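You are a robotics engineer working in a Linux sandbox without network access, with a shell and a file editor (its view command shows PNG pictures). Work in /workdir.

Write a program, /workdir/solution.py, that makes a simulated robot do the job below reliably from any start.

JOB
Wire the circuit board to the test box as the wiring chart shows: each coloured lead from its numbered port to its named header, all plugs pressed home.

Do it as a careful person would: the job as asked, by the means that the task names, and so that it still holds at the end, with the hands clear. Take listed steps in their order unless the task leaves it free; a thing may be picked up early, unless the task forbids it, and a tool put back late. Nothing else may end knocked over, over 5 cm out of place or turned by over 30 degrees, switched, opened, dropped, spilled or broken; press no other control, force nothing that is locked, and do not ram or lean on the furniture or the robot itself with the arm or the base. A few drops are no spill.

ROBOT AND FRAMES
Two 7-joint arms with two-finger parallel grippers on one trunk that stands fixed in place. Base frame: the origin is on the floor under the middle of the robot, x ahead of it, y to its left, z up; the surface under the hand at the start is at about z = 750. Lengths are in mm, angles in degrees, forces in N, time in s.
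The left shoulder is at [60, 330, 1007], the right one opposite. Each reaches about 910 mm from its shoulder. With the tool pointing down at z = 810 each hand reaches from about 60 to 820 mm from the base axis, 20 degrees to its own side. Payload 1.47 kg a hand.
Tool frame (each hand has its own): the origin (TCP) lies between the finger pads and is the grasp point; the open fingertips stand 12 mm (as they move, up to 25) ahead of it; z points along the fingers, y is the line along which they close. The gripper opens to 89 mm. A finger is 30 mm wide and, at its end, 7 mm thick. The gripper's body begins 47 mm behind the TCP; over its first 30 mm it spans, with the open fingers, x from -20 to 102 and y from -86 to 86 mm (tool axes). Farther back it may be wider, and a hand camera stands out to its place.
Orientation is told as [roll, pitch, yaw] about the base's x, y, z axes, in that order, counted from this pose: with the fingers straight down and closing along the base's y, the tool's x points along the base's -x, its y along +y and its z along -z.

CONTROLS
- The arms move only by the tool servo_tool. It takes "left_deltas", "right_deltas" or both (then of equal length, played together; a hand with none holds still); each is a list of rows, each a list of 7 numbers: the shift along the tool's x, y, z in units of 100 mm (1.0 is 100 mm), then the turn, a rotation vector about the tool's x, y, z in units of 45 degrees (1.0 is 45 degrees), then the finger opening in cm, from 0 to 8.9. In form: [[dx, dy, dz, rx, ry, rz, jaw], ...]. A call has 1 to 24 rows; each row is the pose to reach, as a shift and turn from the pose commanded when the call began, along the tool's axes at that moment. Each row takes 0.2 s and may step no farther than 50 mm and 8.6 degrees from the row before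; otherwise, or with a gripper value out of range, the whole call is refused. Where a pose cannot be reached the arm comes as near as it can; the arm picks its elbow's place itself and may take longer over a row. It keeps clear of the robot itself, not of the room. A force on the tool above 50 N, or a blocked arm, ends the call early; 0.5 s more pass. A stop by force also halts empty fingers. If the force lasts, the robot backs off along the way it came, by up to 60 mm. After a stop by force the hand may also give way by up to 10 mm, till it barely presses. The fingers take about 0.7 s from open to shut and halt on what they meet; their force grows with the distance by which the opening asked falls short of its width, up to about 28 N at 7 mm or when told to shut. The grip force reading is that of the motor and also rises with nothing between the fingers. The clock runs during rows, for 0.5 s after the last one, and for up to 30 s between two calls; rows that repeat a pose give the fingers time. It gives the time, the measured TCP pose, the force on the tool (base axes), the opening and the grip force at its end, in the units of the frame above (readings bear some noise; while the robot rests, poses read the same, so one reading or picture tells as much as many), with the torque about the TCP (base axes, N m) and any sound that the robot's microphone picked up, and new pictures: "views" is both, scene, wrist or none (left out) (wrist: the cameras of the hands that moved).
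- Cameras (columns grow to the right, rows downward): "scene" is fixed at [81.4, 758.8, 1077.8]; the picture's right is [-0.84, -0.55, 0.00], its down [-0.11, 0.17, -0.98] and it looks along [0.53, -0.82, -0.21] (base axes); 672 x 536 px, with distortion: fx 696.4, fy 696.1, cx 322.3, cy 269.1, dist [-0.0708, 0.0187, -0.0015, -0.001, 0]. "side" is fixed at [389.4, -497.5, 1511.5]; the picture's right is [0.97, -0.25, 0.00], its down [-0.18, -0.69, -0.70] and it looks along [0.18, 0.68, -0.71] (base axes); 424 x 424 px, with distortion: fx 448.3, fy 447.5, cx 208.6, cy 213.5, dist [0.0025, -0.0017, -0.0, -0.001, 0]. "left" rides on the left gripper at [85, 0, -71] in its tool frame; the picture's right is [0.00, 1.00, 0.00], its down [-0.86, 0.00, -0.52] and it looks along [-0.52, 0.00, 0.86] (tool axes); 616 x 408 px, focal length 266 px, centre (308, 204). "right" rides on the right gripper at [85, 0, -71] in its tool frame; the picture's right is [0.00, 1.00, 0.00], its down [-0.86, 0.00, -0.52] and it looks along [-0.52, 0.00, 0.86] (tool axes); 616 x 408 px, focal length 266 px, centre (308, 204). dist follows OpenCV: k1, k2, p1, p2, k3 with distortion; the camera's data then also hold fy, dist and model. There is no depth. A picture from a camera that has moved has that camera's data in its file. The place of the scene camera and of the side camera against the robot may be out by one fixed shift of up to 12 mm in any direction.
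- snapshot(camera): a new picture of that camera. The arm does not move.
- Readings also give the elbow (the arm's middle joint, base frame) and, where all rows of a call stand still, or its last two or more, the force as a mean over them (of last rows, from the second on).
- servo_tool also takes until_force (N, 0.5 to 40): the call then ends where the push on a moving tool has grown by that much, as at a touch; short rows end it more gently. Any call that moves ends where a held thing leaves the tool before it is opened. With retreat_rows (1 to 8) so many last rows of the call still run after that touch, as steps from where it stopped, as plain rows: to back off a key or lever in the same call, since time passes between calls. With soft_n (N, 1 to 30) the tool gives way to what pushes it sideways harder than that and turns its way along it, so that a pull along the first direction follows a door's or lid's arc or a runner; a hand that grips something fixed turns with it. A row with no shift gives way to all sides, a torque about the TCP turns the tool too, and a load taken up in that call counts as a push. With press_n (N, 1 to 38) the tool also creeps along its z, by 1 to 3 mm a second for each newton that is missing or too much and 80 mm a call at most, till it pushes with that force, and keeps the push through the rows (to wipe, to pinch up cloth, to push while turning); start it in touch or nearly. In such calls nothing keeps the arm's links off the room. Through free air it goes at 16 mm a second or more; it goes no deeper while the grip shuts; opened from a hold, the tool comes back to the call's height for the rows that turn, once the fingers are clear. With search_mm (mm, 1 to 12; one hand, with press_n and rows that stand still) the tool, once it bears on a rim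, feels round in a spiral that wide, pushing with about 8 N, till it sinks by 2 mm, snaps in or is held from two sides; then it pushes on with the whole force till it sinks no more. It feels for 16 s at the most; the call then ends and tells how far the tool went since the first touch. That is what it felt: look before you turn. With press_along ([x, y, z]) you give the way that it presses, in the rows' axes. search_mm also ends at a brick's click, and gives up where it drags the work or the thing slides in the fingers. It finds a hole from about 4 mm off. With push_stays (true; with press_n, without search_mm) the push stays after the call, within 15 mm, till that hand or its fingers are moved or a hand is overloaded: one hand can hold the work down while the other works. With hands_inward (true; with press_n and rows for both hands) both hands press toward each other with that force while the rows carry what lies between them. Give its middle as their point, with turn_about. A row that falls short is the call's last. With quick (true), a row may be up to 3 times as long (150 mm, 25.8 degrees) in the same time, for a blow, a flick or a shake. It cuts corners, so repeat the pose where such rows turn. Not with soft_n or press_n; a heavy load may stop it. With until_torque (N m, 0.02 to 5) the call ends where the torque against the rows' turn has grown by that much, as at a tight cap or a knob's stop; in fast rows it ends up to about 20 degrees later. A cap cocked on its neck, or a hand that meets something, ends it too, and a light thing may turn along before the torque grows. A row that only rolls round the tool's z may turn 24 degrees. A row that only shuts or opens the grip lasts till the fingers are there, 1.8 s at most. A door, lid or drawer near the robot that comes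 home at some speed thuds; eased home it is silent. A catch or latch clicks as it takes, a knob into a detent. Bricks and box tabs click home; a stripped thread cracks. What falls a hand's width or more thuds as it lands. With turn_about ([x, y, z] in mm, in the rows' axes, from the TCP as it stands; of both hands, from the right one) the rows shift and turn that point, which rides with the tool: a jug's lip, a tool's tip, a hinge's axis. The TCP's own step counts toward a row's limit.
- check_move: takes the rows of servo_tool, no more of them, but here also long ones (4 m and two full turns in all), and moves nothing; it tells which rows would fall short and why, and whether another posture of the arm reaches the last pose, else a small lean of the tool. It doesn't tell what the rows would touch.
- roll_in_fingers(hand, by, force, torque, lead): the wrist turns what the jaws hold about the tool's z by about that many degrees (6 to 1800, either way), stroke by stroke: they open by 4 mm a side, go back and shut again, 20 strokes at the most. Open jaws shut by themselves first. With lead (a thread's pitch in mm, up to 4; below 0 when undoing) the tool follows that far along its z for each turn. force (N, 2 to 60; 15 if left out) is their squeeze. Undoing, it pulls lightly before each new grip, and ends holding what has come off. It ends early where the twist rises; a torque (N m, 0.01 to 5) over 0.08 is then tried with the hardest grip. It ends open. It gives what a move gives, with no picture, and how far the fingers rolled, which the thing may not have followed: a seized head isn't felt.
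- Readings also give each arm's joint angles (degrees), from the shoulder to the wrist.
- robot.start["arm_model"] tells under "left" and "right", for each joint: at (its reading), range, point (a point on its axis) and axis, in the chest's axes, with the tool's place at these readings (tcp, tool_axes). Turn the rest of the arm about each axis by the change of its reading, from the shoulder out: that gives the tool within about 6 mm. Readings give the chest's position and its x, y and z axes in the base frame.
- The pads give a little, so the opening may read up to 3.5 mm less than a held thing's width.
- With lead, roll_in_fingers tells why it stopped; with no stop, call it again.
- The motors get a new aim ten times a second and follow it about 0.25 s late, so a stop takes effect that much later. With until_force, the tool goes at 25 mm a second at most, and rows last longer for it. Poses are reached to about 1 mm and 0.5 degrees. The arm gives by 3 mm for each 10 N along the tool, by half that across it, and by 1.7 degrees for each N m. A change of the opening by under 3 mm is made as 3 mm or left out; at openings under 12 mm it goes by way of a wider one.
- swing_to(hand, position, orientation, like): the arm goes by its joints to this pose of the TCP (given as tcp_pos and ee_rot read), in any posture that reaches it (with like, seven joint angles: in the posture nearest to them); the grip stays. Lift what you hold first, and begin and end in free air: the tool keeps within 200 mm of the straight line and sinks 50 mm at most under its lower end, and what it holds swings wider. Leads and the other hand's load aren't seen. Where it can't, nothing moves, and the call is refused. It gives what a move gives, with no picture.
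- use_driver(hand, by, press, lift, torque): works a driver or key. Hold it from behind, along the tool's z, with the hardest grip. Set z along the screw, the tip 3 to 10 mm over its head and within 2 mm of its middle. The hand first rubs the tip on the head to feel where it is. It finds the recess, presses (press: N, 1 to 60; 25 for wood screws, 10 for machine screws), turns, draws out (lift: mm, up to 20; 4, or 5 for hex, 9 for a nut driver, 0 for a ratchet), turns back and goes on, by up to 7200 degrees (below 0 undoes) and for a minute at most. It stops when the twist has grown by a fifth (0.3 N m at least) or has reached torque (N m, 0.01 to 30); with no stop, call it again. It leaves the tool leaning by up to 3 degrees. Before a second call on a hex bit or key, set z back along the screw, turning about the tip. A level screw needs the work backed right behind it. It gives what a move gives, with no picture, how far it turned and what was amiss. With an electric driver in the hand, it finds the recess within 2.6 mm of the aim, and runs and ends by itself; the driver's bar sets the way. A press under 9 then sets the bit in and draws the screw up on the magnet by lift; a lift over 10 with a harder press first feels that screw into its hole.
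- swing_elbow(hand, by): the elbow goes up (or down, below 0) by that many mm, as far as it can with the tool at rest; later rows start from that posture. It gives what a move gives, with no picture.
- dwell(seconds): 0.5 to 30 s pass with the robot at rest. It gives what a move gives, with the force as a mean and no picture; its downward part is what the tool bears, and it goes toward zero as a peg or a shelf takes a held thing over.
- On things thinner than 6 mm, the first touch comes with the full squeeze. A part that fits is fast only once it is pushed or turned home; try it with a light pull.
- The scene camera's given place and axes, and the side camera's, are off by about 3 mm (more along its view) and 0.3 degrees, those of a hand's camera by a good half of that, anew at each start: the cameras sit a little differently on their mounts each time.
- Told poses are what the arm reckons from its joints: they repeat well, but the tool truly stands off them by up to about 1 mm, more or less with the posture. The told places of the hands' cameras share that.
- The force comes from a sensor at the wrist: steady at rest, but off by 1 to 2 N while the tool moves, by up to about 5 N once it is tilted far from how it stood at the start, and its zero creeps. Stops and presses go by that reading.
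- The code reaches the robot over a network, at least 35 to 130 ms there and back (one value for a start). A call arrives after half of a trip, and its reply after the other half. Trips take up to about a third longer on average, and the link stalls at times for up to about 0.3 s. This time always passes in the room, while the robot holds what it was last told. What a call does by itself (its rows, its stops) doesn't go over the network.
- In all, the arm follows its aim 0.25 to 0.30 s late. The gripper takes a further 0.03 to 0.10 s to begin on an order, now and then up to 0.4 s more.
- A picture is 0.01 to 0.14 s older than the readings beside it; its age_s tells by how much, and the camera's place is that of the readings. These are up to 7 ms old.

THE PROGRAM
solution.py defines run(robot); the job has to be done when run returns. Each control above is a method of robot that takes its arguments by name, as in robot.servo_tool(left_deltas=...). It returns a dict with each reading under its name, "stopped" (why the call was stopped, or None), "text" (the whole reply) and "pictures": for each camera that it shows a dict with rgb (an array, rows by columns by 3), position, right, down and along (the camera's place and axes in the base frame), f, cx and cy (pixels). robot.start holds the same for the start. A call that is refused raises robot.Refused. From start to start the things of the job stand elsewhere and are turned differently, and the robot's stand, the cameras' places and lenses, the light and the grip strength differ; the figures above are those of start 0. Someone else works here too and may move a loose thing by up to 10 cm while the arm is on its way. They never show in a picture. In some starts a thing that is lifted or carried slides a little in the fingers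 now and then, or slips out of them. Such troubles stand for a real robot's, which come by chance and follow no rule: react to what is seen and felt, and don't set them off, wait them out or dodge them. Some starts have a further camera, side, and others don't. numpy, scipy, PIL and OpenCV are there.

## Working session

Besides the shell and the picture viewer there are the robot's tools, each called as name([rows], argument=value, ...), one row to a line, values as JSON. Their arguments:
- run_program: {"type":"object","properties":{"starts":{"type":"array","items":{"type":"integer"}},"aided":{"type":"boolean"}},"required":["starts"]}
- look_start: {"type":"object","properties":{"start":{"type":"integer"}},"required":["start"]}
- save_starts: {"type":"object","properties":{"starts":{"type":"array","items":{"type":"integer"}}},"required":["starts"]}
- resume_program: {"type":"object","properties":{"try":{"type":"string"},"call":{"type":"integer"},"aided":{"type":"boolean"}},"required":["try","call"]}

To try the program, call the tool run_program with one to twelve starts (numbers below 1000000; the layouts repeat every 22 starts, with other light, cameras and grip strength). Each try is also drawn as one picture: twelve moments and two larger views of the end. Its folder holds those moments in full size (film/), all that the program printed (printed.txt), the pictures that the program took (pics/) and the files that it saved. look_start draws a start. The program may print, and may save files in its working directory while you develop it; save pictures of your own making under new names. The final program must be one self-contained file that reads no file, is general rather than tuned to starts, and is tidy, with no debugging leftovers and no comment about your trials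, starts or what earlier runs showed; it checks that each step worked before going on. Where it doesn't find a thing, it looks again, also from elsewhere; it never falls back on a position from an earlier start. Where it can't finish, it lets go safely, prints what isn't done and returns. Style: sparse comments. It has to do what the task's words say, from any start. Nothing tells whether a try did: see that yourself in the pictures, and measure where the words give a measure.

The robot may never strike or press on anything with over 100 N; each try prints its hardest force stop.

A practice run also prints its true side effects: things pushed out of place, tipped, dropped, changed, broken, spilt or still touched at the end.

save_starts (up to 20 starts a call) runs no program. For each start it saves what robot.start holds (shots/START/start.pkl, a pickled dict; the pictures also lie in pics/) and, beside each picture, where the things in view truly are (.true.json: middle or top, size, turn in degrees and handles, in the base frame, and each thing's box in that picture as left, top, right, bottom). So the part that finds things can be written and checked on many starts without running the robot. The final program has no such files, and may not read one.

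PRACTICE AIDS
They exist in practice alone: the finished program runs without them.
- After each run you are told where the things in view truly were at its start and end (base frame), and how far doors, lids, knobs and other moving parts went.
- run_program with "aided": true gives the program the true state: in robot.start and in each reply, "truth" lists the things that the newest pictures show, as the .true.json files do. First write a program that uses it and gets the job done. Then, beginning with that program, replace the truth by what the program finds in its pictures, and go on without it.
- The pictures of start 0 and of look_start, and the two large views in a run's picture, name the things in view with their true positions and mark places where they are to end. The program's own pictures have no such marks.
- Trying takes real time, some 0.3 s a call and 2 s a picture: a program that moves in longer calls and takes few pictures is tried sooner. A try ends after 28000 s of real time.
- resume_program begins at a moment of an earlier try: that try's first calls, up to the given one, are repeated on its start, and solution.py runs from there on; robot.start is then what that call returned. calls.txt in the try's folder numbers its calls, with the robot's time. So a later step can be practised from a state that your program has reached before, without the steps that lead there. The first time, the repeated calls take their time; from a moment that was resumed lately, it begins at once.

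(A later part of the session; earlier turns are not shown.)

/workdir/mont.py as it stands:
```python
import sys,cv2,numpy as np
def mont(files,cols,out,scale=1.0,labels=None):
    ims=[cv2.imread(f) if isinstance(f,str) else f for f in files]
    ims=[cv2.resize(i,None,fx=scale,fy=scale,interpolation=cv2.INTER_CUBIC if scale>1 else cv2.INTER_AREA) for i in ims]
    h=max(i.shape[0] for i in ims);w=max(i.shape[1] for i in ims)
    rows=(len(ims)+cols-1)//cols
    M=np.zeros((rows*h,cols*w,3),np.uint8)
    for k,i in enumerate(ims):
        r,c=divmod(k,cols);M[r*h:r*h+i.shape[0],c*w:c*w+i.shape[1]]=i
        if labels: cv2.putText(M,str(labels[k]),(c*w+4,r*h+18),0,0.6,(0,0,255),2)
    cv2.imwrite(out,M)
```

View /workdir/v/a.png

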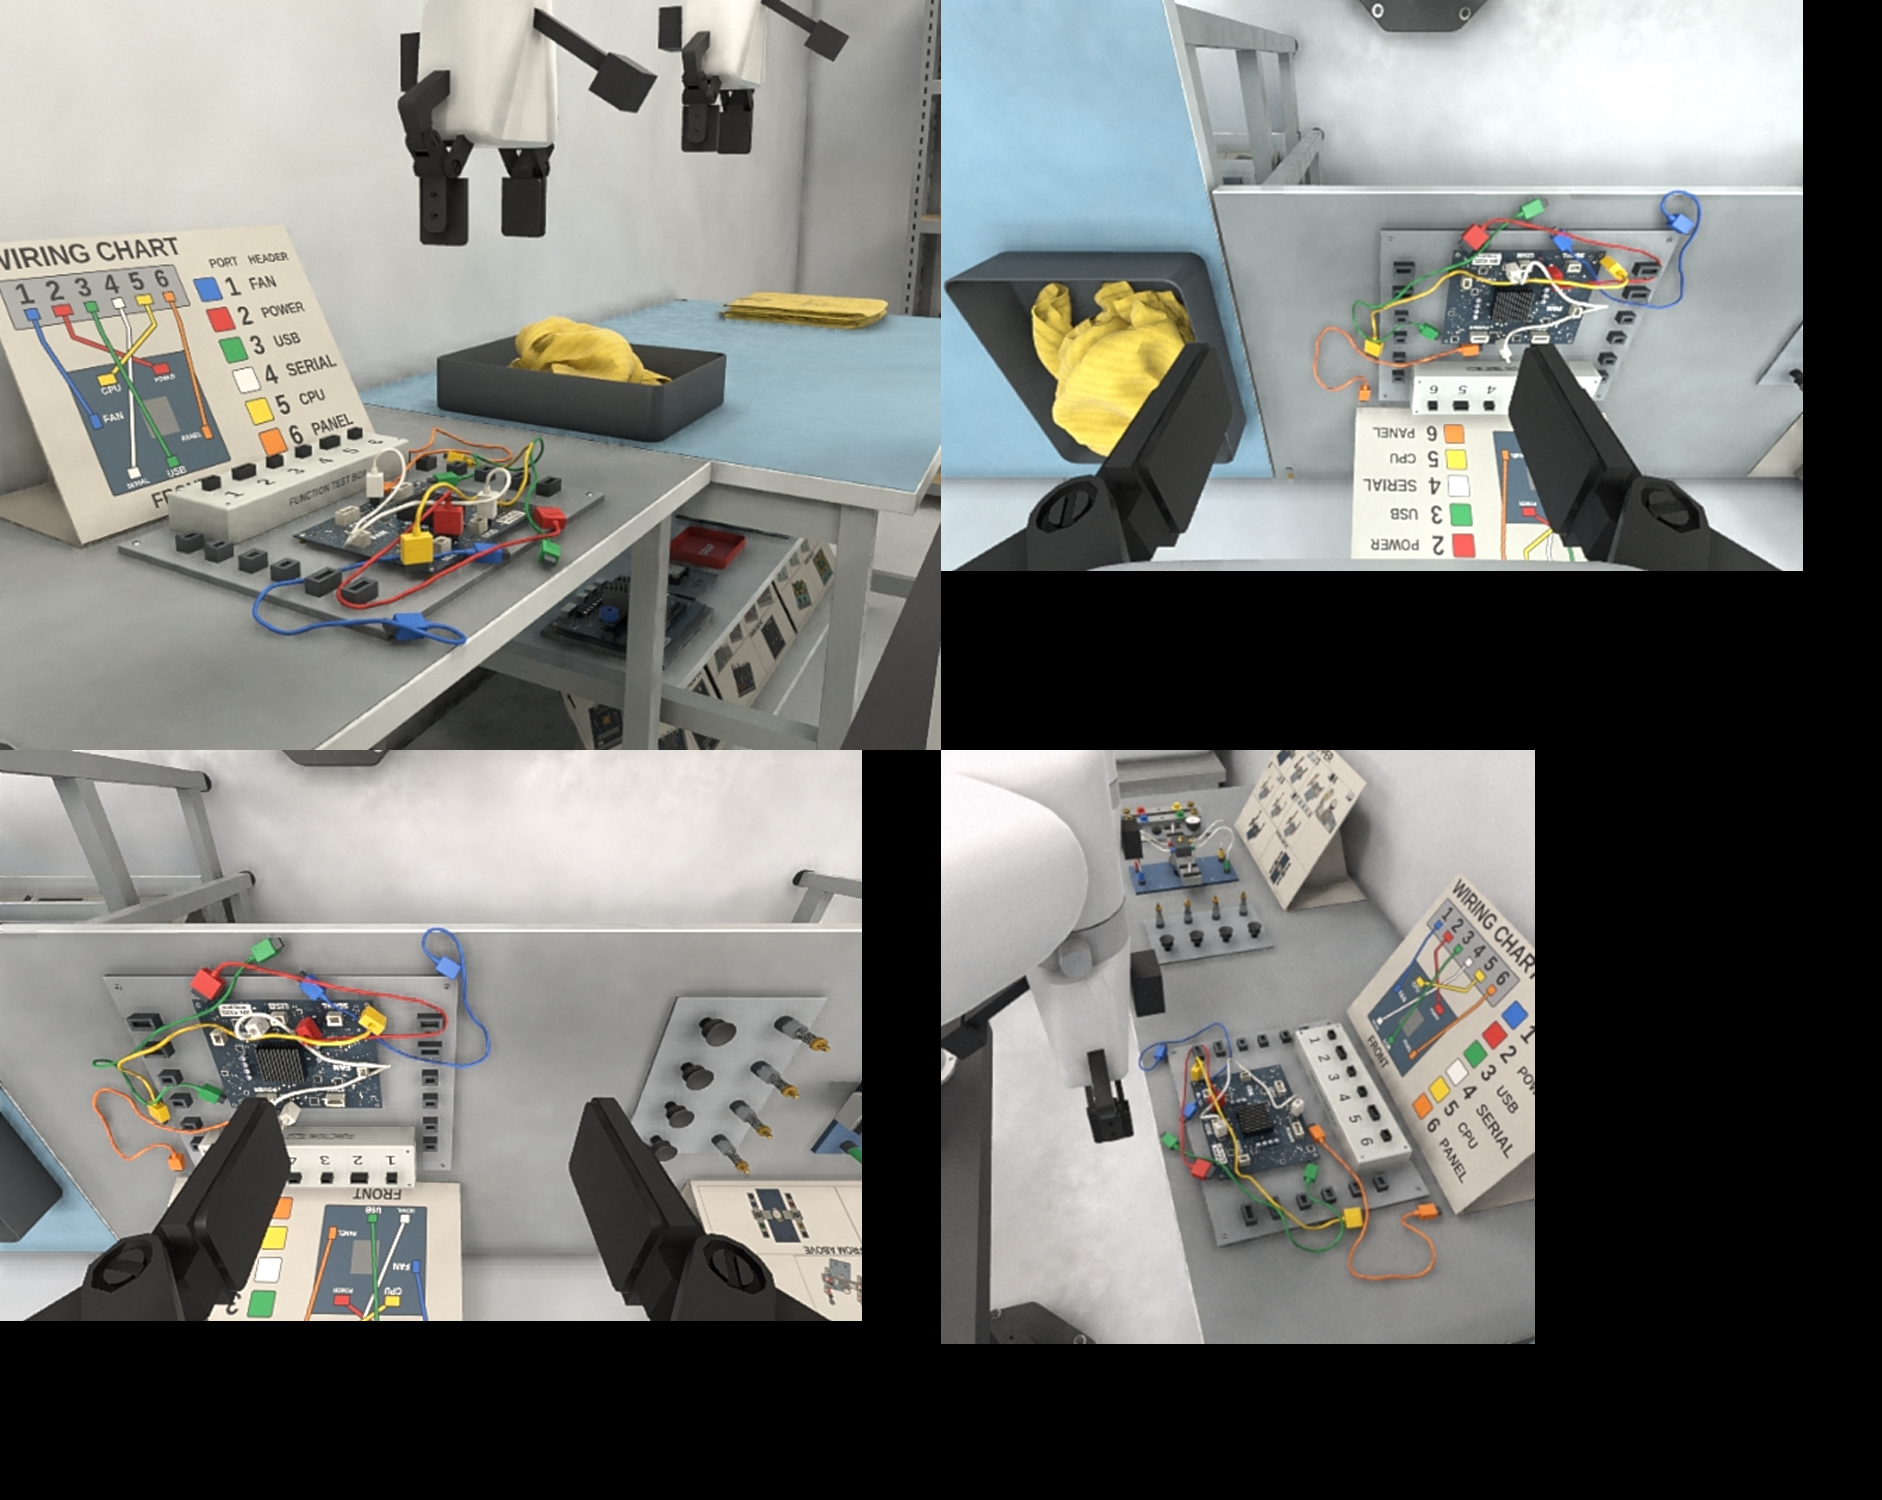

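View /workdir/v/b.png

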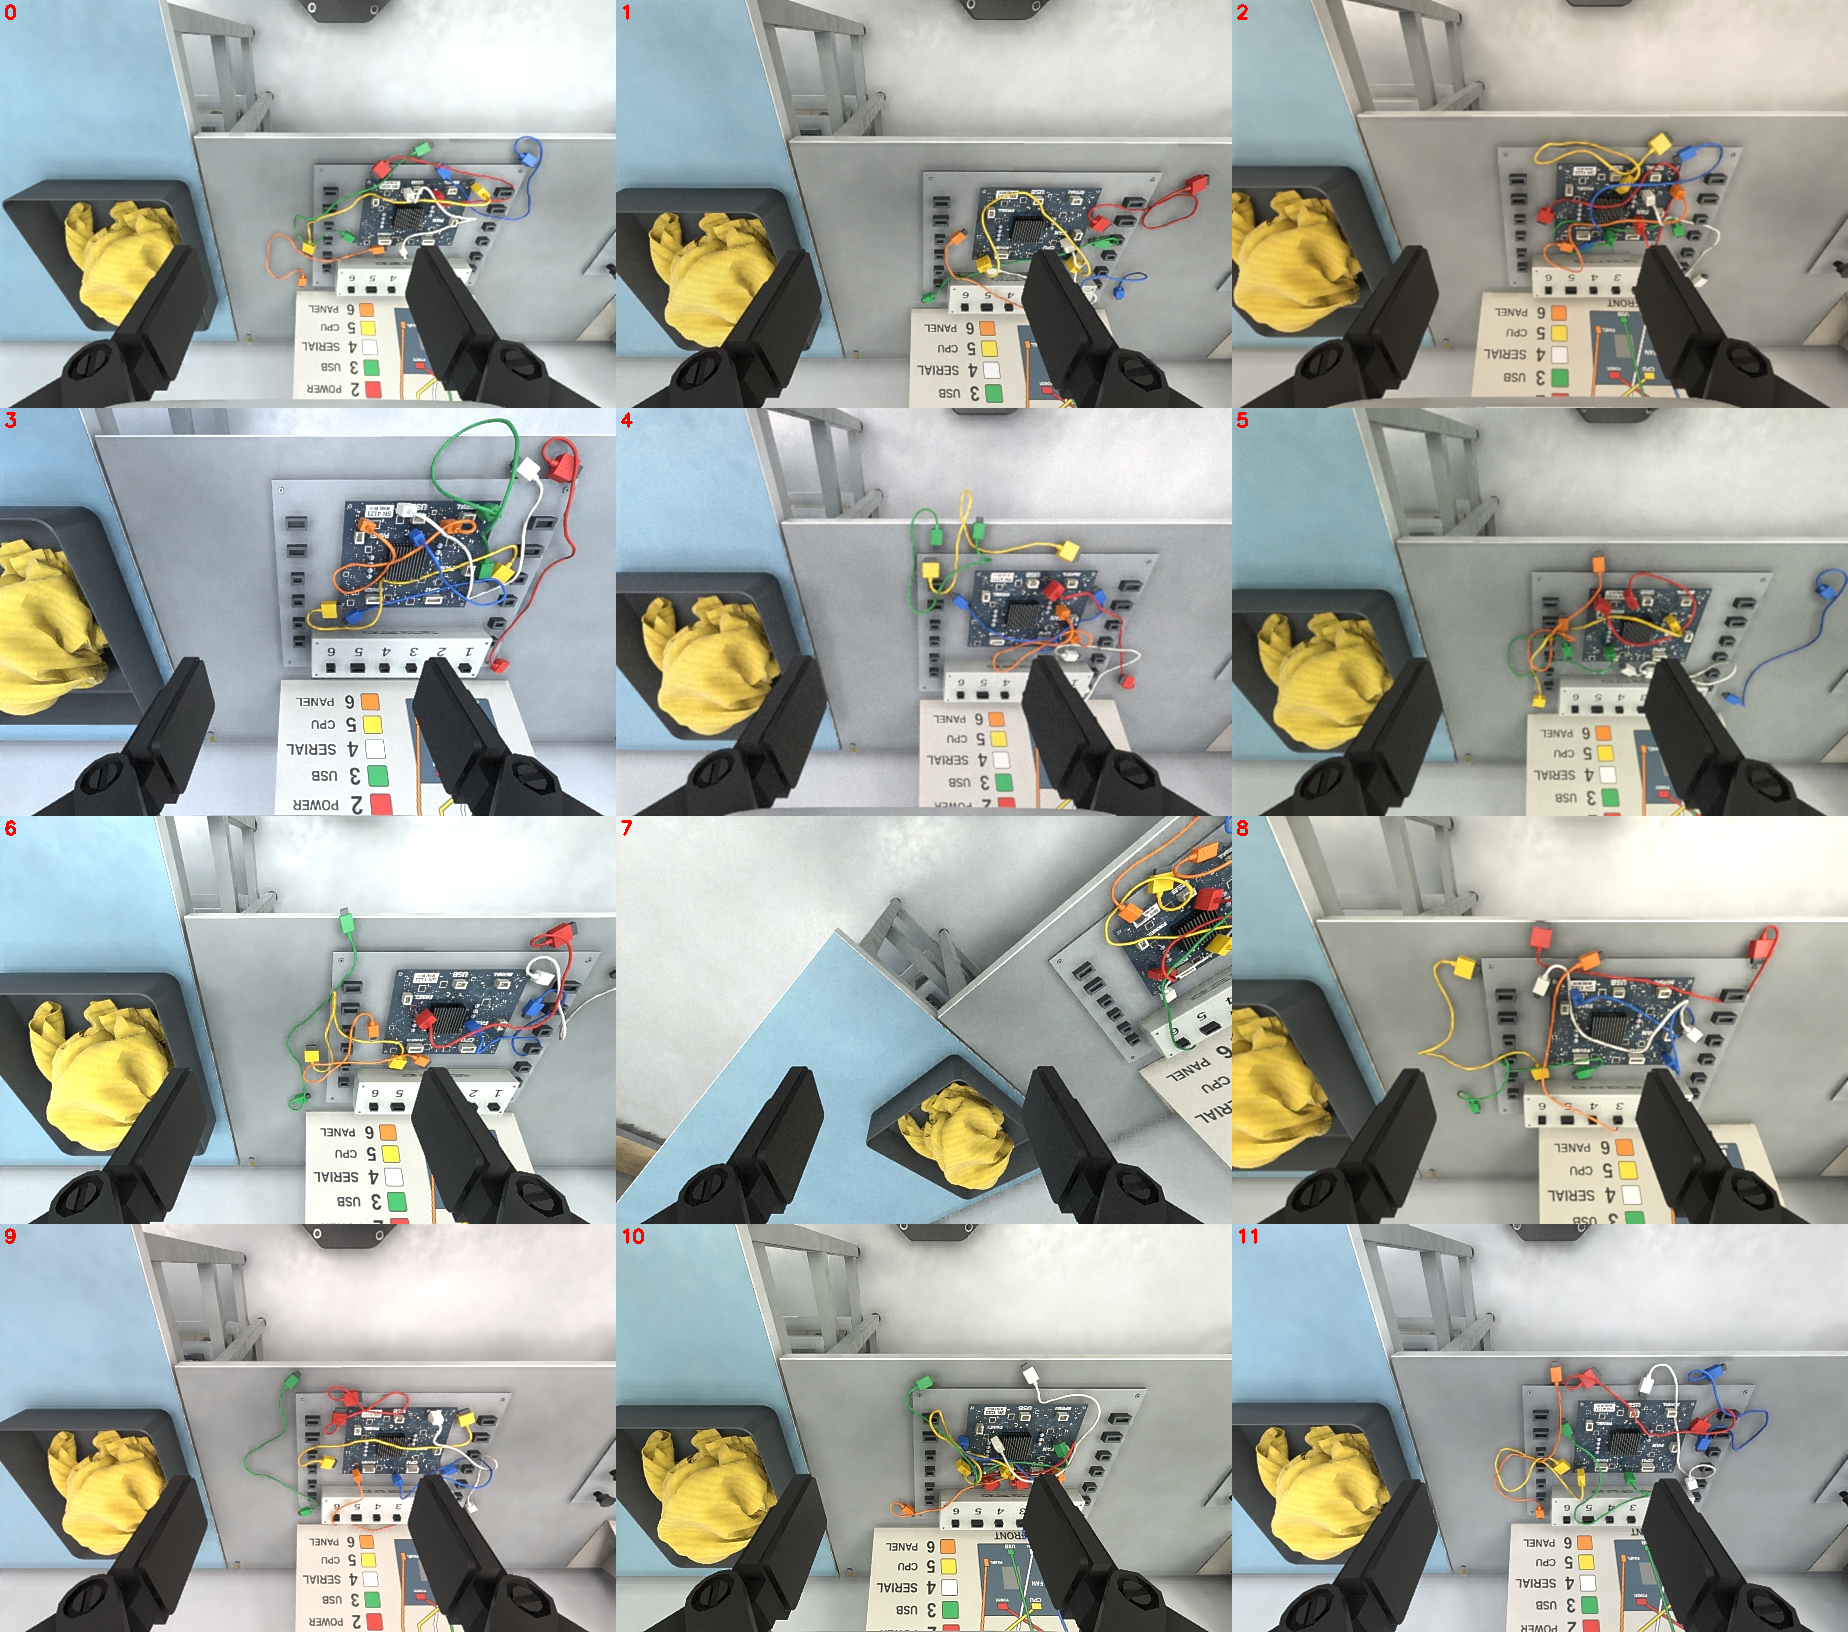

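View /workdir/v/c.png

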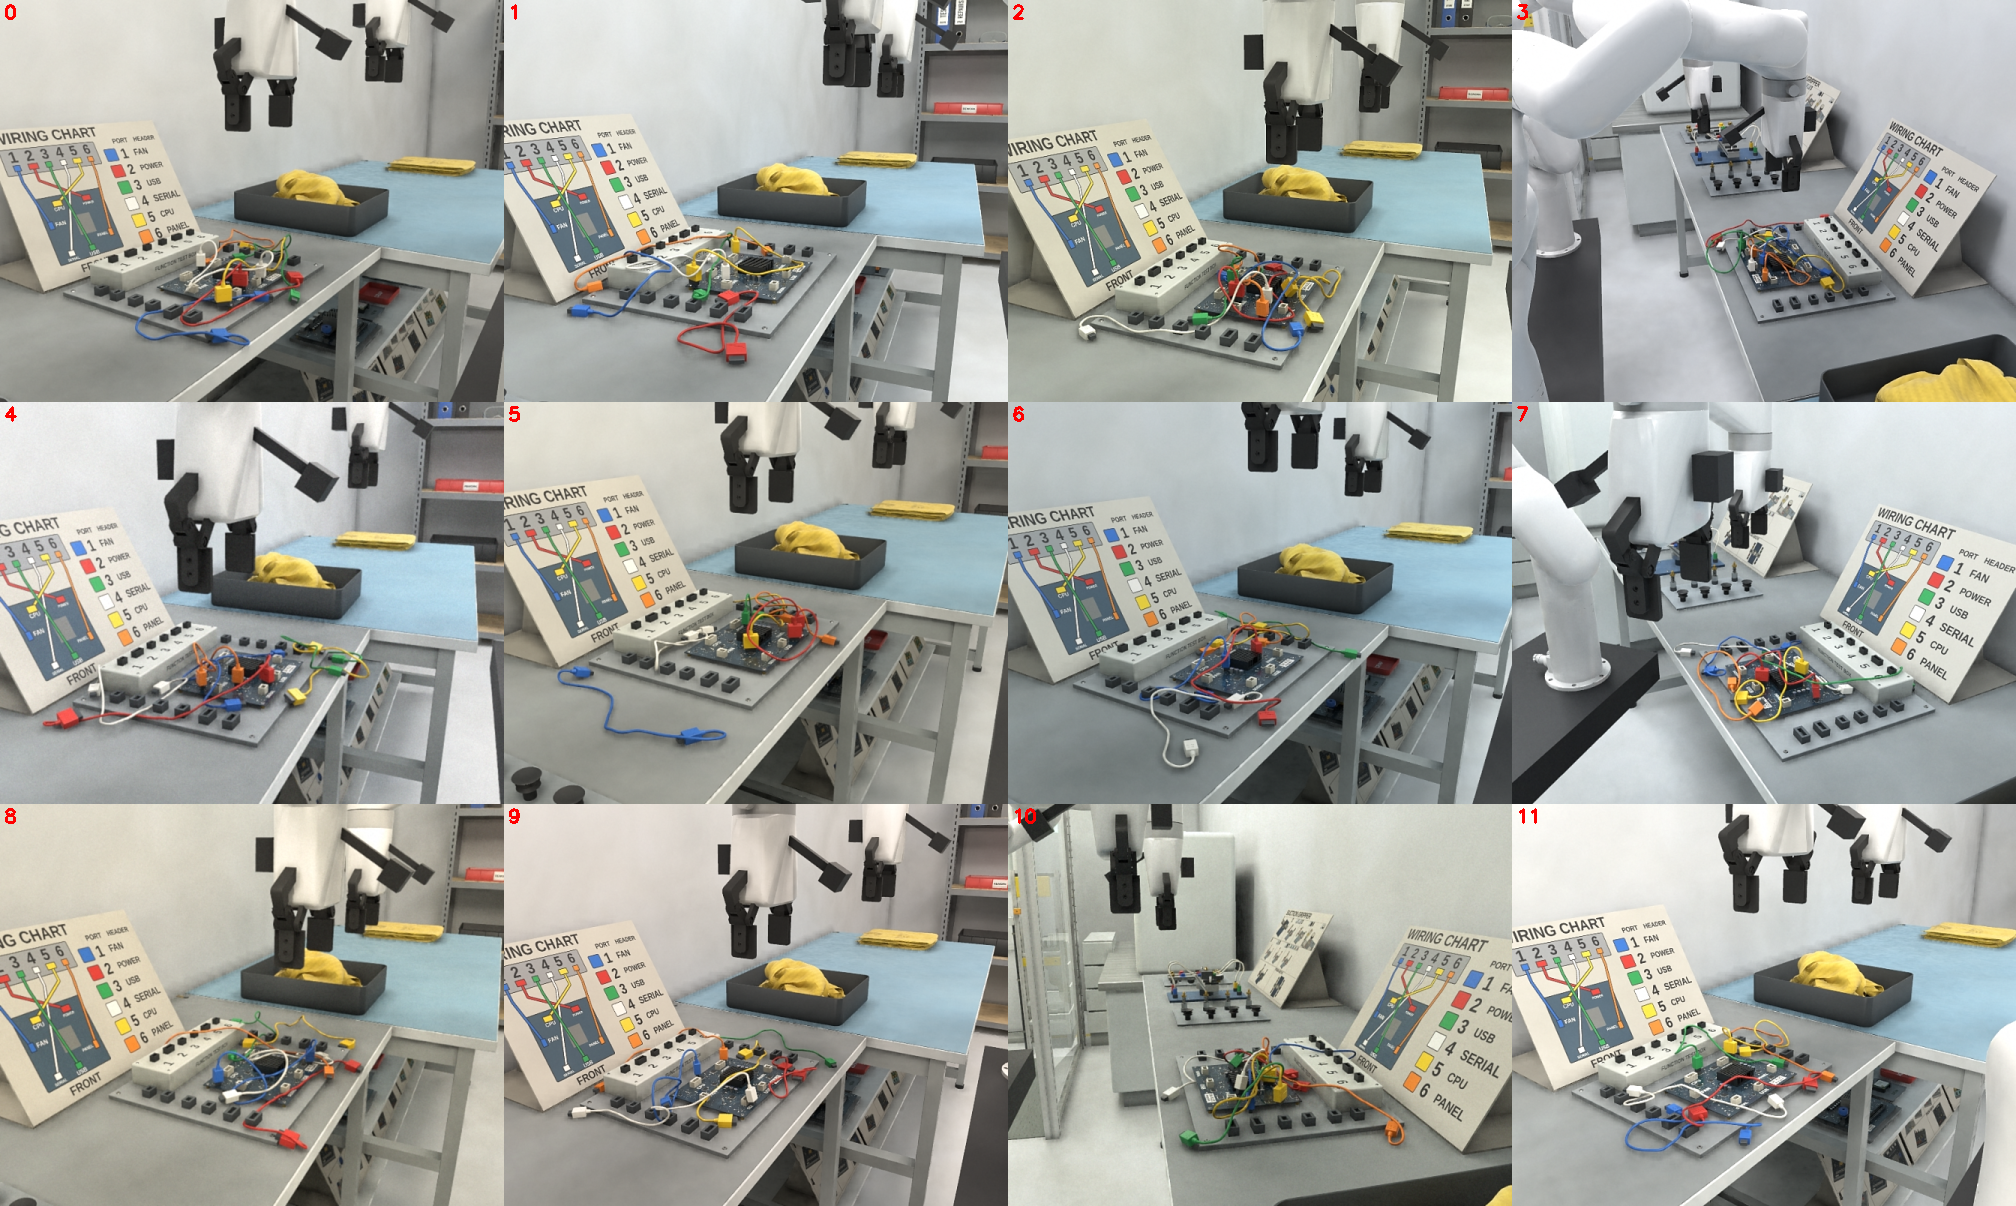

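```bash
cd /workdir; python3 -c "
from mont import *
mont([f'shots/{s}/pics/000_right.png' for s in range(12,24)],3,'v/b.png',1.0,list(range(12,24)))
"
python3 - <<'E'
import json,glob,pickle
for s in range(24):
    seen={}
    for f in glob.glob(f'/workdir/shots/{s}/pics/*.true.json'):
        for t in json.load(open(f))['things']:
            seen[(t['name'],tuple(t['centre']))]=t
    d=pickle.load(open(f'/workdir/shots/{s}/start.pkl','rb'))
    print(s,list(d['pictures']),d['left_tcp_pos'],d['left_ee_rot'],d['right_tcp_pos'],d['right_ee_rot'], set(k[0] for k in seen if 'plug' not in k[0] and 'lead' not in k[0]))
    print('    ',' '.join(f"{t['name'][0]}({t['centre'][0]:.0f},{t['centre'][1]:.0f},{t['centre'][2]:.0f} t{t.get('tilt')})" for k,t in sorted(seen.items()) if 'plug' in k[0]))
E
```

```text
0 ['scene', 'right', 'left', 'side'] [403.3, 227.3, 1048.4] [-0.1, 0.0, 0.1] [370.1, -126.0, 1110.5] [0.1, 0.0, 0.1] set()
     b(455,244,761 t100) b(473,104,765 t83) g(437,63,759 t87) g(616,-45,764 t90) r(470,-2,765 t98) r(517,99,784 t3) w(509,47,784 t0) w(629,57,784 t0) y(502,167,784 t0) y(647,-123,761 t90)
1 ['scene', 'right', 'left', 'side'] [380.3, 95.9, 1076.4] [0.0, 0.0, 0.1] [380.4, -263.9, 1063.9] [0.0, 0.0, 0.0] set()
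     b(737,140,756 t91) g(595,46,768 t77) g(743,-254,766 t81) o(585,-204,765 t82) r(485,166,757 t82) r(556,34,765 t84) w(586,-21,784 t0) w(664,-135,764 t90) y(629,3,784 t1) y(630,-157,784 t1)
2 ['scene', 'right', 'left', 'side'] [449.0, 112.2, 1038.6] [0.0, 0.0, 0.0] [416.0, -202.8, 1069.3] [0.0, 0.0, 0.0] set()
     b(473,17,764 t90) b(652,-119,766 t89) g(613,42,765 t85) g(616,-82,784 t3) r(583,-191,765 t86) r(589,-37,784 t0) w(536,-33,784 t1) w(750,128,756 t90) y(459,-25,762 t75) y(513,-73,785 t38)
3 ['scene', 'right', 'left', 'side'] [452.7, 394.0, 1010.2] [0.0, 0.0, 0.1] [521.6, -67.3, 1041.2] [0.0, 0.0, 0.0] set()
     b(528,64,784 t1) b(654,0,765 t85) g(498,141,784 t6) g(578,174,765 t86) r(454,227,761 t97) r(759,266,760 t72) w(455,181,762 t85) w(495,44,784 t4) y(584,200,764 t90) y(641,-38,766 t101)
4 ['scene', 'right', 'left', 'side'] [459.6, 272.1, 1007.1] [0.0, -0.1, 0.1] [416.0, -202.9, 1078.0] [0.0, 0.0, 0.0] set()
     b(532,80,765 t90) b(543,-145,765 t84) g(429,-125,757 t85) g(439,-186,756 t90) r(513,-6,784 t1) r(729,205,761 t97) w(659,71,765 t86) w(749,121,765 t86) y(459,11,762 t100) y(486,-194,768 t77)
5 ['scene', 'right', 'left', 'side'] [449.4, 107.0, 1040.4] [0.0, 0.0, 0.0] [390.1, -249.7, 1068.1] [0.0, 0.1, -0.2] set()
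     b(499,203,756 t90) b(742,142,759 t68) g(602,-132,784 t2) g(613,-203,765 t96) r(497,-116,784 t0) r(508,-156,784 t5) w(658,-87,766 t90) w(664,-42,768 t87) y(543,-40,784 t0) y(747,-254,764 t90)
6 ['scene', 'right', 'left', 'side'] [394.5, 240.6, 1108.5] [0.0, 0.0, 0.0] [438.7, -148.8, 1053.1] [0.0, 0.0, 0.0] set()
     b(549,190,766 t85) b(572,98,784 t1) g(427,-99,757 t84) g(754,-163,756 t90) r(444,188,756 t90) r(558,23,784 t0) w(489,304,756 t90) w(500,183,766 t82) y(645,-143,757 t86) y(655,3,766 t81)
7 ['scene', 'right', 'left', 'side'] [367.6, 476.2, 1018.2] [0.2, -0.2, -0.1] [462.7, 13.6, 1095.6] [0.0, 0.0, 0.0] set()
     b(313,404,761 t71) b(423,541,764 t90) g(397,504,765 t86) g(676,479,766 t82) r(423,389,784 t0) r(526,375,784 t8) w(232,463,756 t90) w(571,420,767 t78) y(404,333,765 t83) y(483,441,784 t0)
8 ['scene', 'right', 'left', 'side'] [424.7, 183.2, 1035.8] [0.0, 0.0, 0.0] [441.0, -140.7, 1022.2] [0.0, 0.0, 0.0] set()
     b(507,-91,784 t6) b(614,56,784 t1) g(653,-68,765 t87) g(745,-258,756 t90) r(438,-138,758 t81) r(453,141,758 t102) w(500,-137,765 t88) w(575,86,769 t87) y(478,-237,756 t89) y(654,-138,764 t90)
9 ['scene', 'right', 'left', 'side'] [432.2, 164.7, 1063.7] [0.1, 0.2, 0.0] [364.0, -143.4, 1106.5] [-0.1, 0.1, 0.0] set()
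     b(626,140,768 t97) b(636,31,784 t1) g(442,-170,756 t90) g(748,-149,765 t86) r(471,-70,764 t90) r(509,-88,764 t90) w(498,72,784 t15) w(744,224,757 t87) y(510,135,764 t90) y(608,-106,766 t81)
10 ['scene', 'right', 'left', 'side'] [455.6, 313.3, 1024.4] [0.2, 0.1, 0.0] [389.1, -47.2, 1073.3] [0.0, 0.0, 0.0] set()
     b(554,19,777 t3) b(769,153,764 t90) g(454,-45,761 t82) g(565,185,780 t57) r(654,140,765 t86) r(657,82,765 t82) w(442,115,758 t78) w(552,75,784 t20) y(601,22,784 t3) y(604,98,784 t3)
11 ['scene', 'right', 'left', 'side'] [392.4, 245.1, 1105.3] [-0.1, 0.1, 0.1] [390.3, -37.2, 1085.9] [0.0, 0.0, -0.1] set()
     b(444,231,756 t90) b(571,250,765 t89) g(540,7,765 t83) g(635,127,784 t0) r(453,39,760 t79) r(536,234,764 t88) w(463,128,764 t104) w(660,253,771 t91) y(624,4,765 t87) y(632,38,784 t3)
12 ['scene', 'right', 'left', 'side'] [427.4, 175.6, 1061.9] [0.1, 0.0, -0.2] [427.1, -176.7, 1012.4] [-0.1, 0.2, 0.3] set()
     b(452,147,757 t85) g(461,-91,763 t106) g(606,-119,764 t90) o(735,-196,758 t89) r(442,204,756 t90) r(655,1,765 t86) w(520,126,764 t90) w(647,157,764 t90) y(463,-26,764 t83) y(630,-62,784 t0)
13 ['scene', 'right', 'left', 'side'] [382.0, 86.6, 1060.1] [0.0, 0.0, 0.0] [400.9, -231.6, 1042.3] [0.0, 0.0, 0.0] set()
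     b(442,200,756 t90) b(572,134,766 t78) g(543,-88,764 t90) g(619,37,784 t3) r(447,-36,757 t83) r(464,-1,773 t68) w(601,-97,764 t90) w(664,120,765 t85) y(530,-29,784 t0) y(531,93,784 t0)
14 ['scene', 'right', 'left', 'side'] [452.9, 282.2, 1038.5] [-0.1, 0.0, 0.0] [437.8, -150.0, 1055.0] [0.0, 0.0, 0.0] set()
     b(655,93,766 t81) b(767,-124,764 t114) g(582,51,781 t50) g(763,-177,756 t90) r(479,185,764 t90) r(601,114,784 t1) w(442,36,756 t90) w(454,108,760 t108) y(526,-89,768 t94) y(627,-95,768 t83)
15 ['scene', 'right', 'left', 'side'] [377.9, 102.6, 1092.6] [0.0, 0.0, 0.0] [481.9, -275.4, 1009.6] [0.0, 0.0, 0.0] set()
     b(477,155,756 t90) b(511,-111,784 t1) g(465,-72,764 t105) g(634,-196,764 t90) r(578,52,766 t77) r(655,-132,766 t101) w(457,16,764 t81) w(777,-10,757 t89) y(476,-242,764 t90) y(498,-72,784 t19)
16 ['scene', 'right', 'left', 'side'] [422.1, 189.9, 1006.8] [0.0, 0.0, 0.0] [353.3, -167.8, 1107.9] [0.0, 0.0, 0.1] set()
     b(419,133,756 t98) b(756,145,757 t90) g(475,-115,764 t90) g(555,-194,764 t90) r(460,29,762 t110) r(640,34,764 t87) w(550,-144,780 t58) w(572,-59,784 t0) y(456,-156,761 t109) y(606,-159,784 t0)
17 ['scene', 'right', 'left', 'side'] [429.1, 174.1, 1022.9] [-0.1, 0.0, 0.1] [443.0, -134.6, 1057.3] [0.0, 0.1, -0.1] set()
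     b(479,180,764 t90) b(601,132,766 t98) g(472,-10,765 t101) g(532,42,784 t0) r(470,-89,764 t90) r(523,137,764 t90) w(675,161,781 t1) w(722,-137,764 t90) y(628,-56,784 t1) y(634,-108,766 t80)
18 ['scene', 'right', 'left', 'side'] [379.2, 264.6, 1090.8] [-0.1, 0.0, 0.1] [459.0, -62.2, 1030.2] [0.0, -0.1, 0.0] set()
     b(477,72,768 t107) b(478,139,769 t64) g(519,181,764 t90) g(655,101,774 t38) r(434,84,756 t90) r(518,-41,766 t80) w(463,288,756 t90) w(657,-37,771 t117) y(632,53,784 t3) y(754,-105,764 t90)
19 ['scene', 'right', 'left', 'side'] [433.0, 162.2, 1045.9] [-0.1, 0.0, -0.1] [423.3, -186.1, 1010.5] [-0.1, 0.1, 0.1] set()
     b(457,80,762 t78) b(604,-9,784 t2) g(544,72,784 t0) g(655,72,767 t69) r(440,173,765 t89) r(458,-107,762 t104) w(446,113,758 t80) w(494,141,769 t86) y(467,45,764 t90) y(566,-51,786 t14)
20 ['scene', 'right', 'left', 'side'] [422.3, 190.1, 1026.8] [0.2, -0.2, -0.1] [450.7, -105.8, 1051.8] [0.0, 0.0, 0.0] set()
     b(429,34,758 t78) b(650,-30,767 t80) g(476,2,766 t80) g(599,71,784 t1) r(509,42,784 t2) r(658,97,764 t90) w(452,83,760 t80) w(660,162,764 t90) y(519,-42,766 t80) y(653,41,778 t34)
21 ['scene', 'right', 'left', 'side'] [412.7, 209.5, 1056.7] [0.0, -0.1, 0.0] [457.5, -69.4, 1034.2] [0.0, 0.0, 0.0] set()
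     b(461,87,764 t90) b(767,86,765 t83) g(477,-69,764 t90) g(527,67,784 t1) r(437,-75,759 t70) r(601,48,784 t2) w(422,219,757 t77) w(480,313,759 t74) y(566,200,765 t87) y(656,-3,767 t94)
22 ['scene', 'right', 'left', 'side'] [384.3, 257.6, 1087.7] [0.0, 0.0, 0.1] [379.6, -96.5, 1066.4] [-0.1, 0.0, 0.1] set()
     b(455,244,761 t100) b(473,104,765 t83) g(437,63,759 t87) g(616,-45,764 t90) r(470,-2,765 t98) r(517,99,784 t3) w(509,47,784 t0) w(629,57,784 t0) y(502,167,784 t0) y(647,-123,761 t90)
23 ['scene', 'right', 'left', 'side'] [380.4, 94.4, 1103.3] [0.0, 0.0, 0.1] [441.5, -301.7, 1048.1] [0.0, -0.2, -0.1] set()
     b(737,140,756 t91) b(765,-103,764 t89) g(595,46,768 t77) g(743,-254,766 t81) r(485,166,757 t82) r(556,34,765 t84) w(586,-21,784 t0) w(664,-135,764 t90) y(629,3,784 t1) y(630,-157,784 t1)
```

View /workdir/v/b.png

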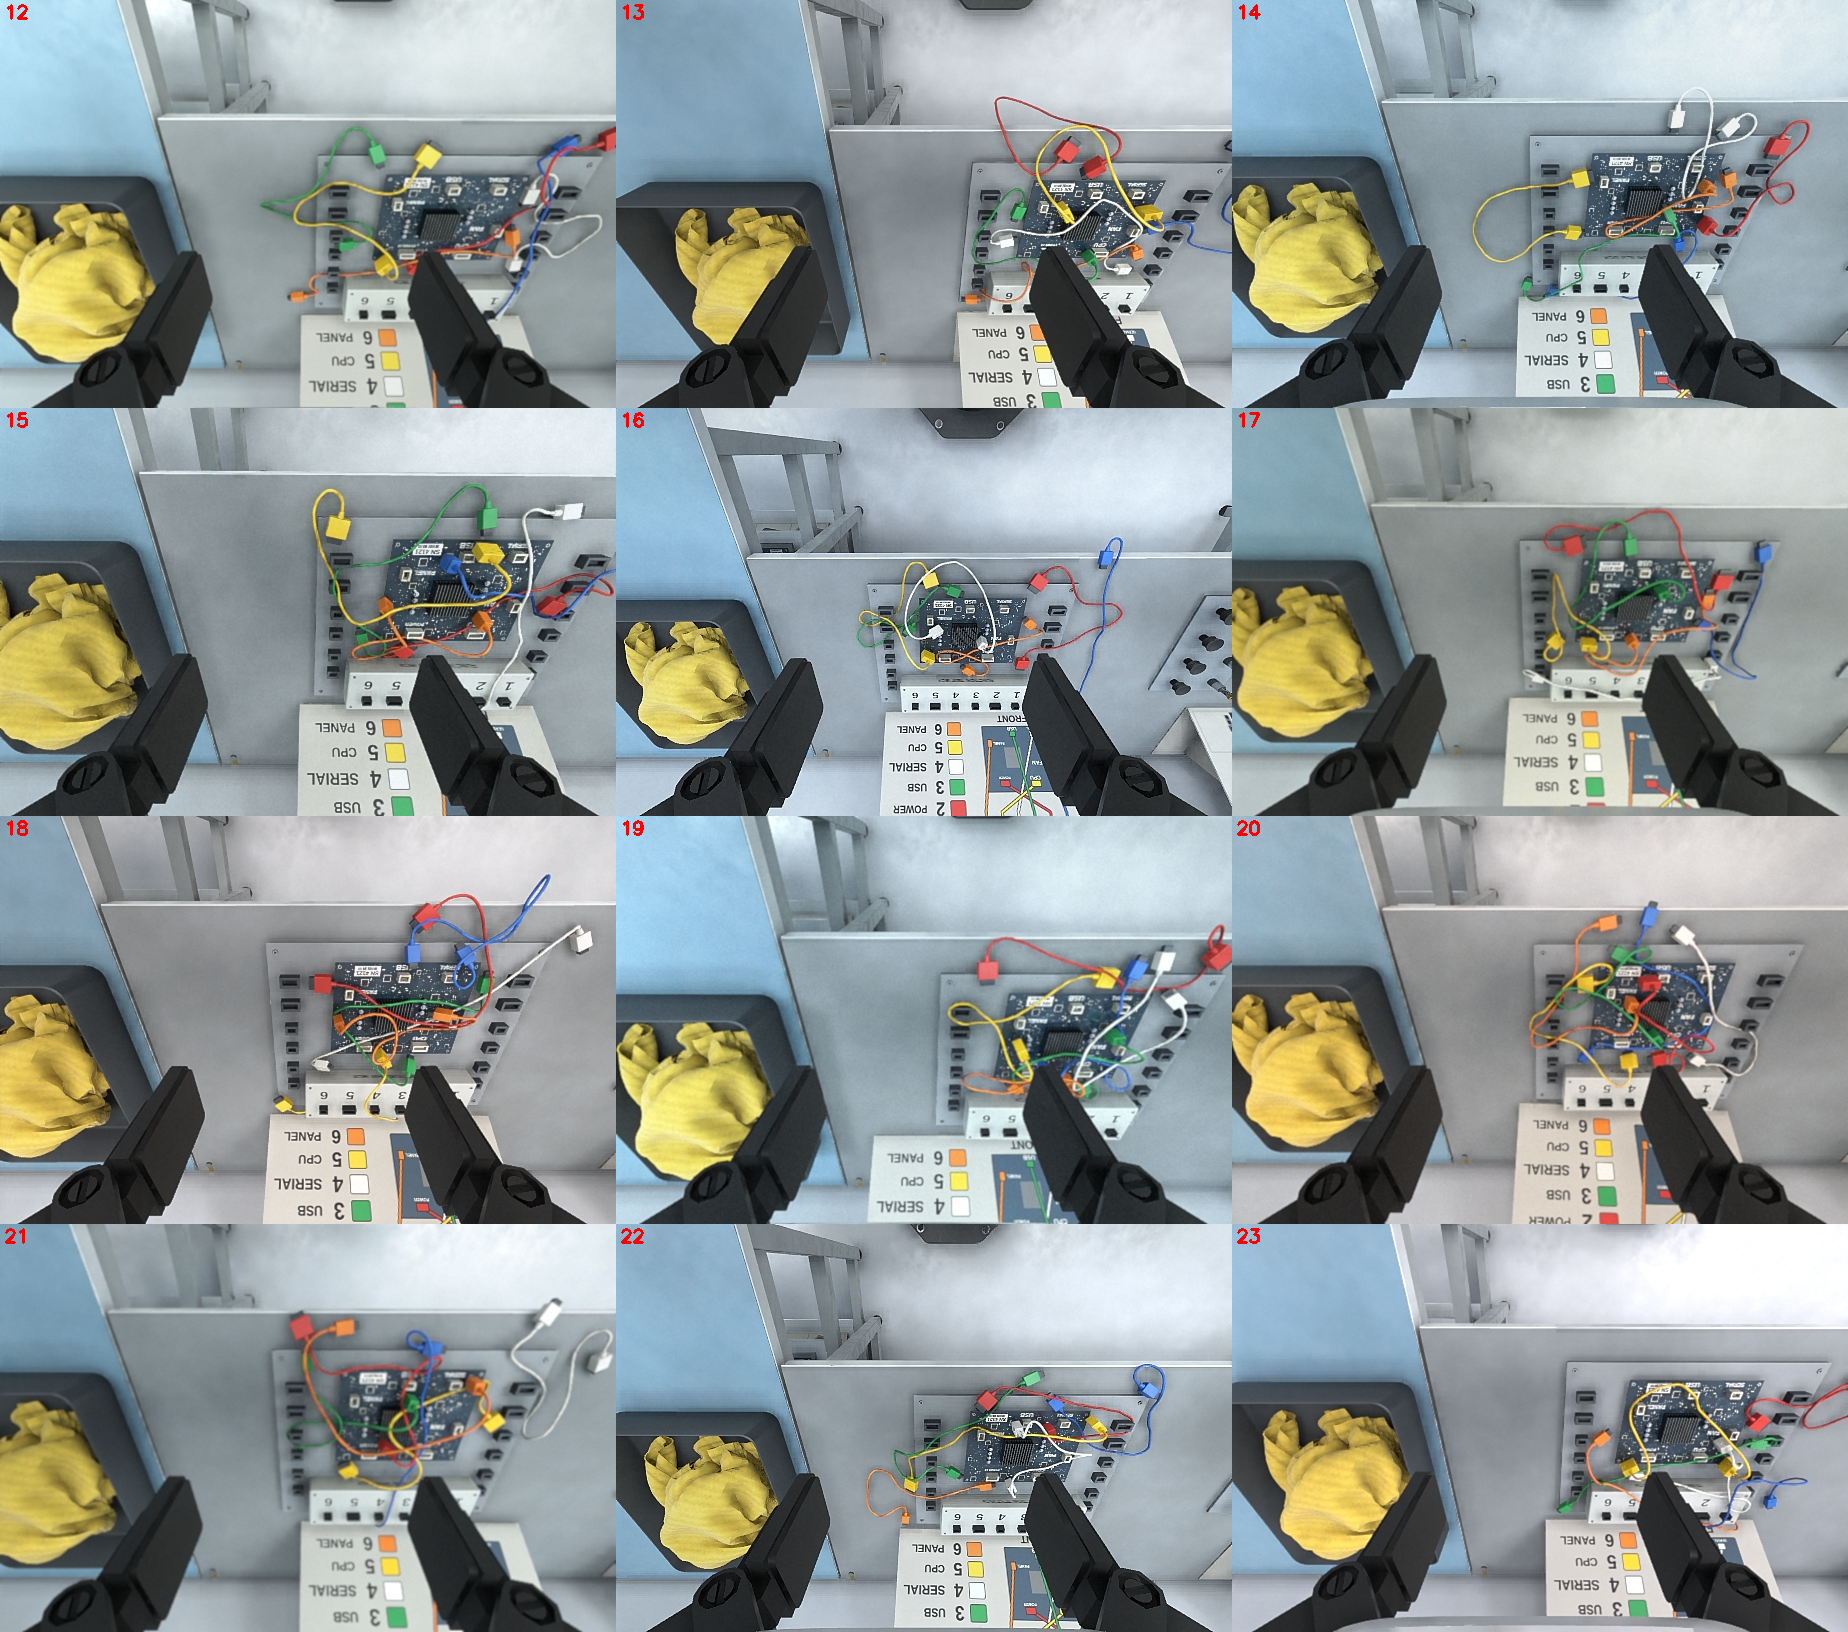

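```bash
cd /workdir; mkdir -p src; cat > src/base.py <<'E'
import math
import time
import numpy as np
import cv2
from scipy.spatial.transform import Rotation as Rot

R0 = np.diag([-1.0, 1.0, -1.0])
CAM_P = np.array([85.0, 0.0, -71.0])
def unit(v):
    v = np.asarray(v, float)
    return v / (np.linalg.norm(v) + 1e-12)
def rpy_to_R(r):
    return Rot.from_euler('xyz', r, degrees=True).as_matrix() @ R0
def R_to_rpy(R):
    return Rot.from_matrix(R @ R0).as_euler('xyz', degrees=True)
def rot(axis, deg):
    return Rot.from_rotvec(unit(axis) * math.radians(deg)).as_matrix()

class Bot:
    def __init__(s, robot):
        s.r = robot
        s.last = robot.start
        s.cmd = {h: s.pose(h) for h in ('left', 'right')}
        s.jaw = {h: robot.start[h + '_gripper_width'] for h in ('left', 'right')}
    def pose(s, h):
        return np.array(s.last[h + '_tcp_pos'], float), rpy_to_R(s.last[h + '_ee_rot'])
    def move(s, h, p=None, R=None, jaw=None, step=45.0, turn=8.0, hold=0, **kw):
        p0, Ra = s.cmd[h]
        p = p0 if p is None else np.array(p, float)
        R = Ra if R is None else R
        if jaw is not None: s.jaw[h] = jaw
        rv = Rot.from_matrix(Ra.T @ R).as_rotvec()
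        n = max(1, math.ceil(np.linalg.norm(p - p0) / step), math.ceil(math.degrees(np.linalg.norm(rv)) / turn))
        way = [(p0 + (p - p0) * k / n, Ra @ Rot.from_rotvec(rv * k / n).as_matrix()) for k in range(1, n + 1)]
        way += [way[-1]] * hold
        views = kw.pop('views', None)
        while way:
            part, way = way[:24], way[24:]
            pc, Rc = s.cmd[h]
            rows = [[*(Rc.T @ (q - pc) / 100), *(np.degrees(Rot.from_matrix(Rc.T @ Q).as_rotvec()) / 45), min(8.9, s.jaw[h] / 10)] for q, Q in part]
            rows = [[float(x) for x in r] for r in rows]
            k = dict(kw)
            if views and not way: k['views'] = views
            s.last = s.r.servo_tool(**{h + '_deltas': rows}, **k)
            s.cmd[h] = part[-1]
            if s.last['stopped']:
                s.cmd[h] = s.pose(h)
                break
        return s.last
    def snap(s, c):
        return s.r.snapshot(camera=c)['pictures'][c]
E
cat > e1.py <<'E'
def look(b,h,target,dist,yaw,elev,name):
    # camera axis at elevation elev, looking toward azimuth yaw
    R = rpy_to_R([0, -(90-elev-31.1), yaw])
    al = R@np.array([-0.5167,0,0.8562])
    cam = np.array(target)-al*dist
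    p = cam - R@CAM_P
    t=time.time()
    r=b.move(h,p,R,views='wrist',hold=1)
    print(name,np.round(p),r[h+'_tcp_pos'],r[h+'_ee_rot'],r['stopped'],r['t'],r[h+'_joint angles'],round(time.time()-t,1))
    return r
def run(robot):
    b=Bot(robot)
    r=b.move('left',[300,420,1080])
    print(r['text']); print([k for k in r])
    look(b,'right',[600,50,765],330,0,90,'top')
    look(b,'right',[520,50,765],170,0,90,'a')
    look(b,'right',[620,50,765],170,0,90,'b')
    look(b,'right',[710,50,785],150,0,90,'c')
    look(b,'right',[710,-30,785],150,0,90,'d')
    look(b,'right',[640,-110,765],140,0,90,'e')
    look(b,'right',[460,30,765],140,0,90,'f')
    look(b,'right',[520,100,775],175,0,59,'g')
    look(b,'right',[700,50,785],175,0,59,'h')
    print(robot.check_move(right_deltas=[[0,0,0,0,0,2,8.9],[0,0,0,0,0,4,8.9]]))
E
cat src/base.py e1.py > solution.py
```

```text
(no output)
```

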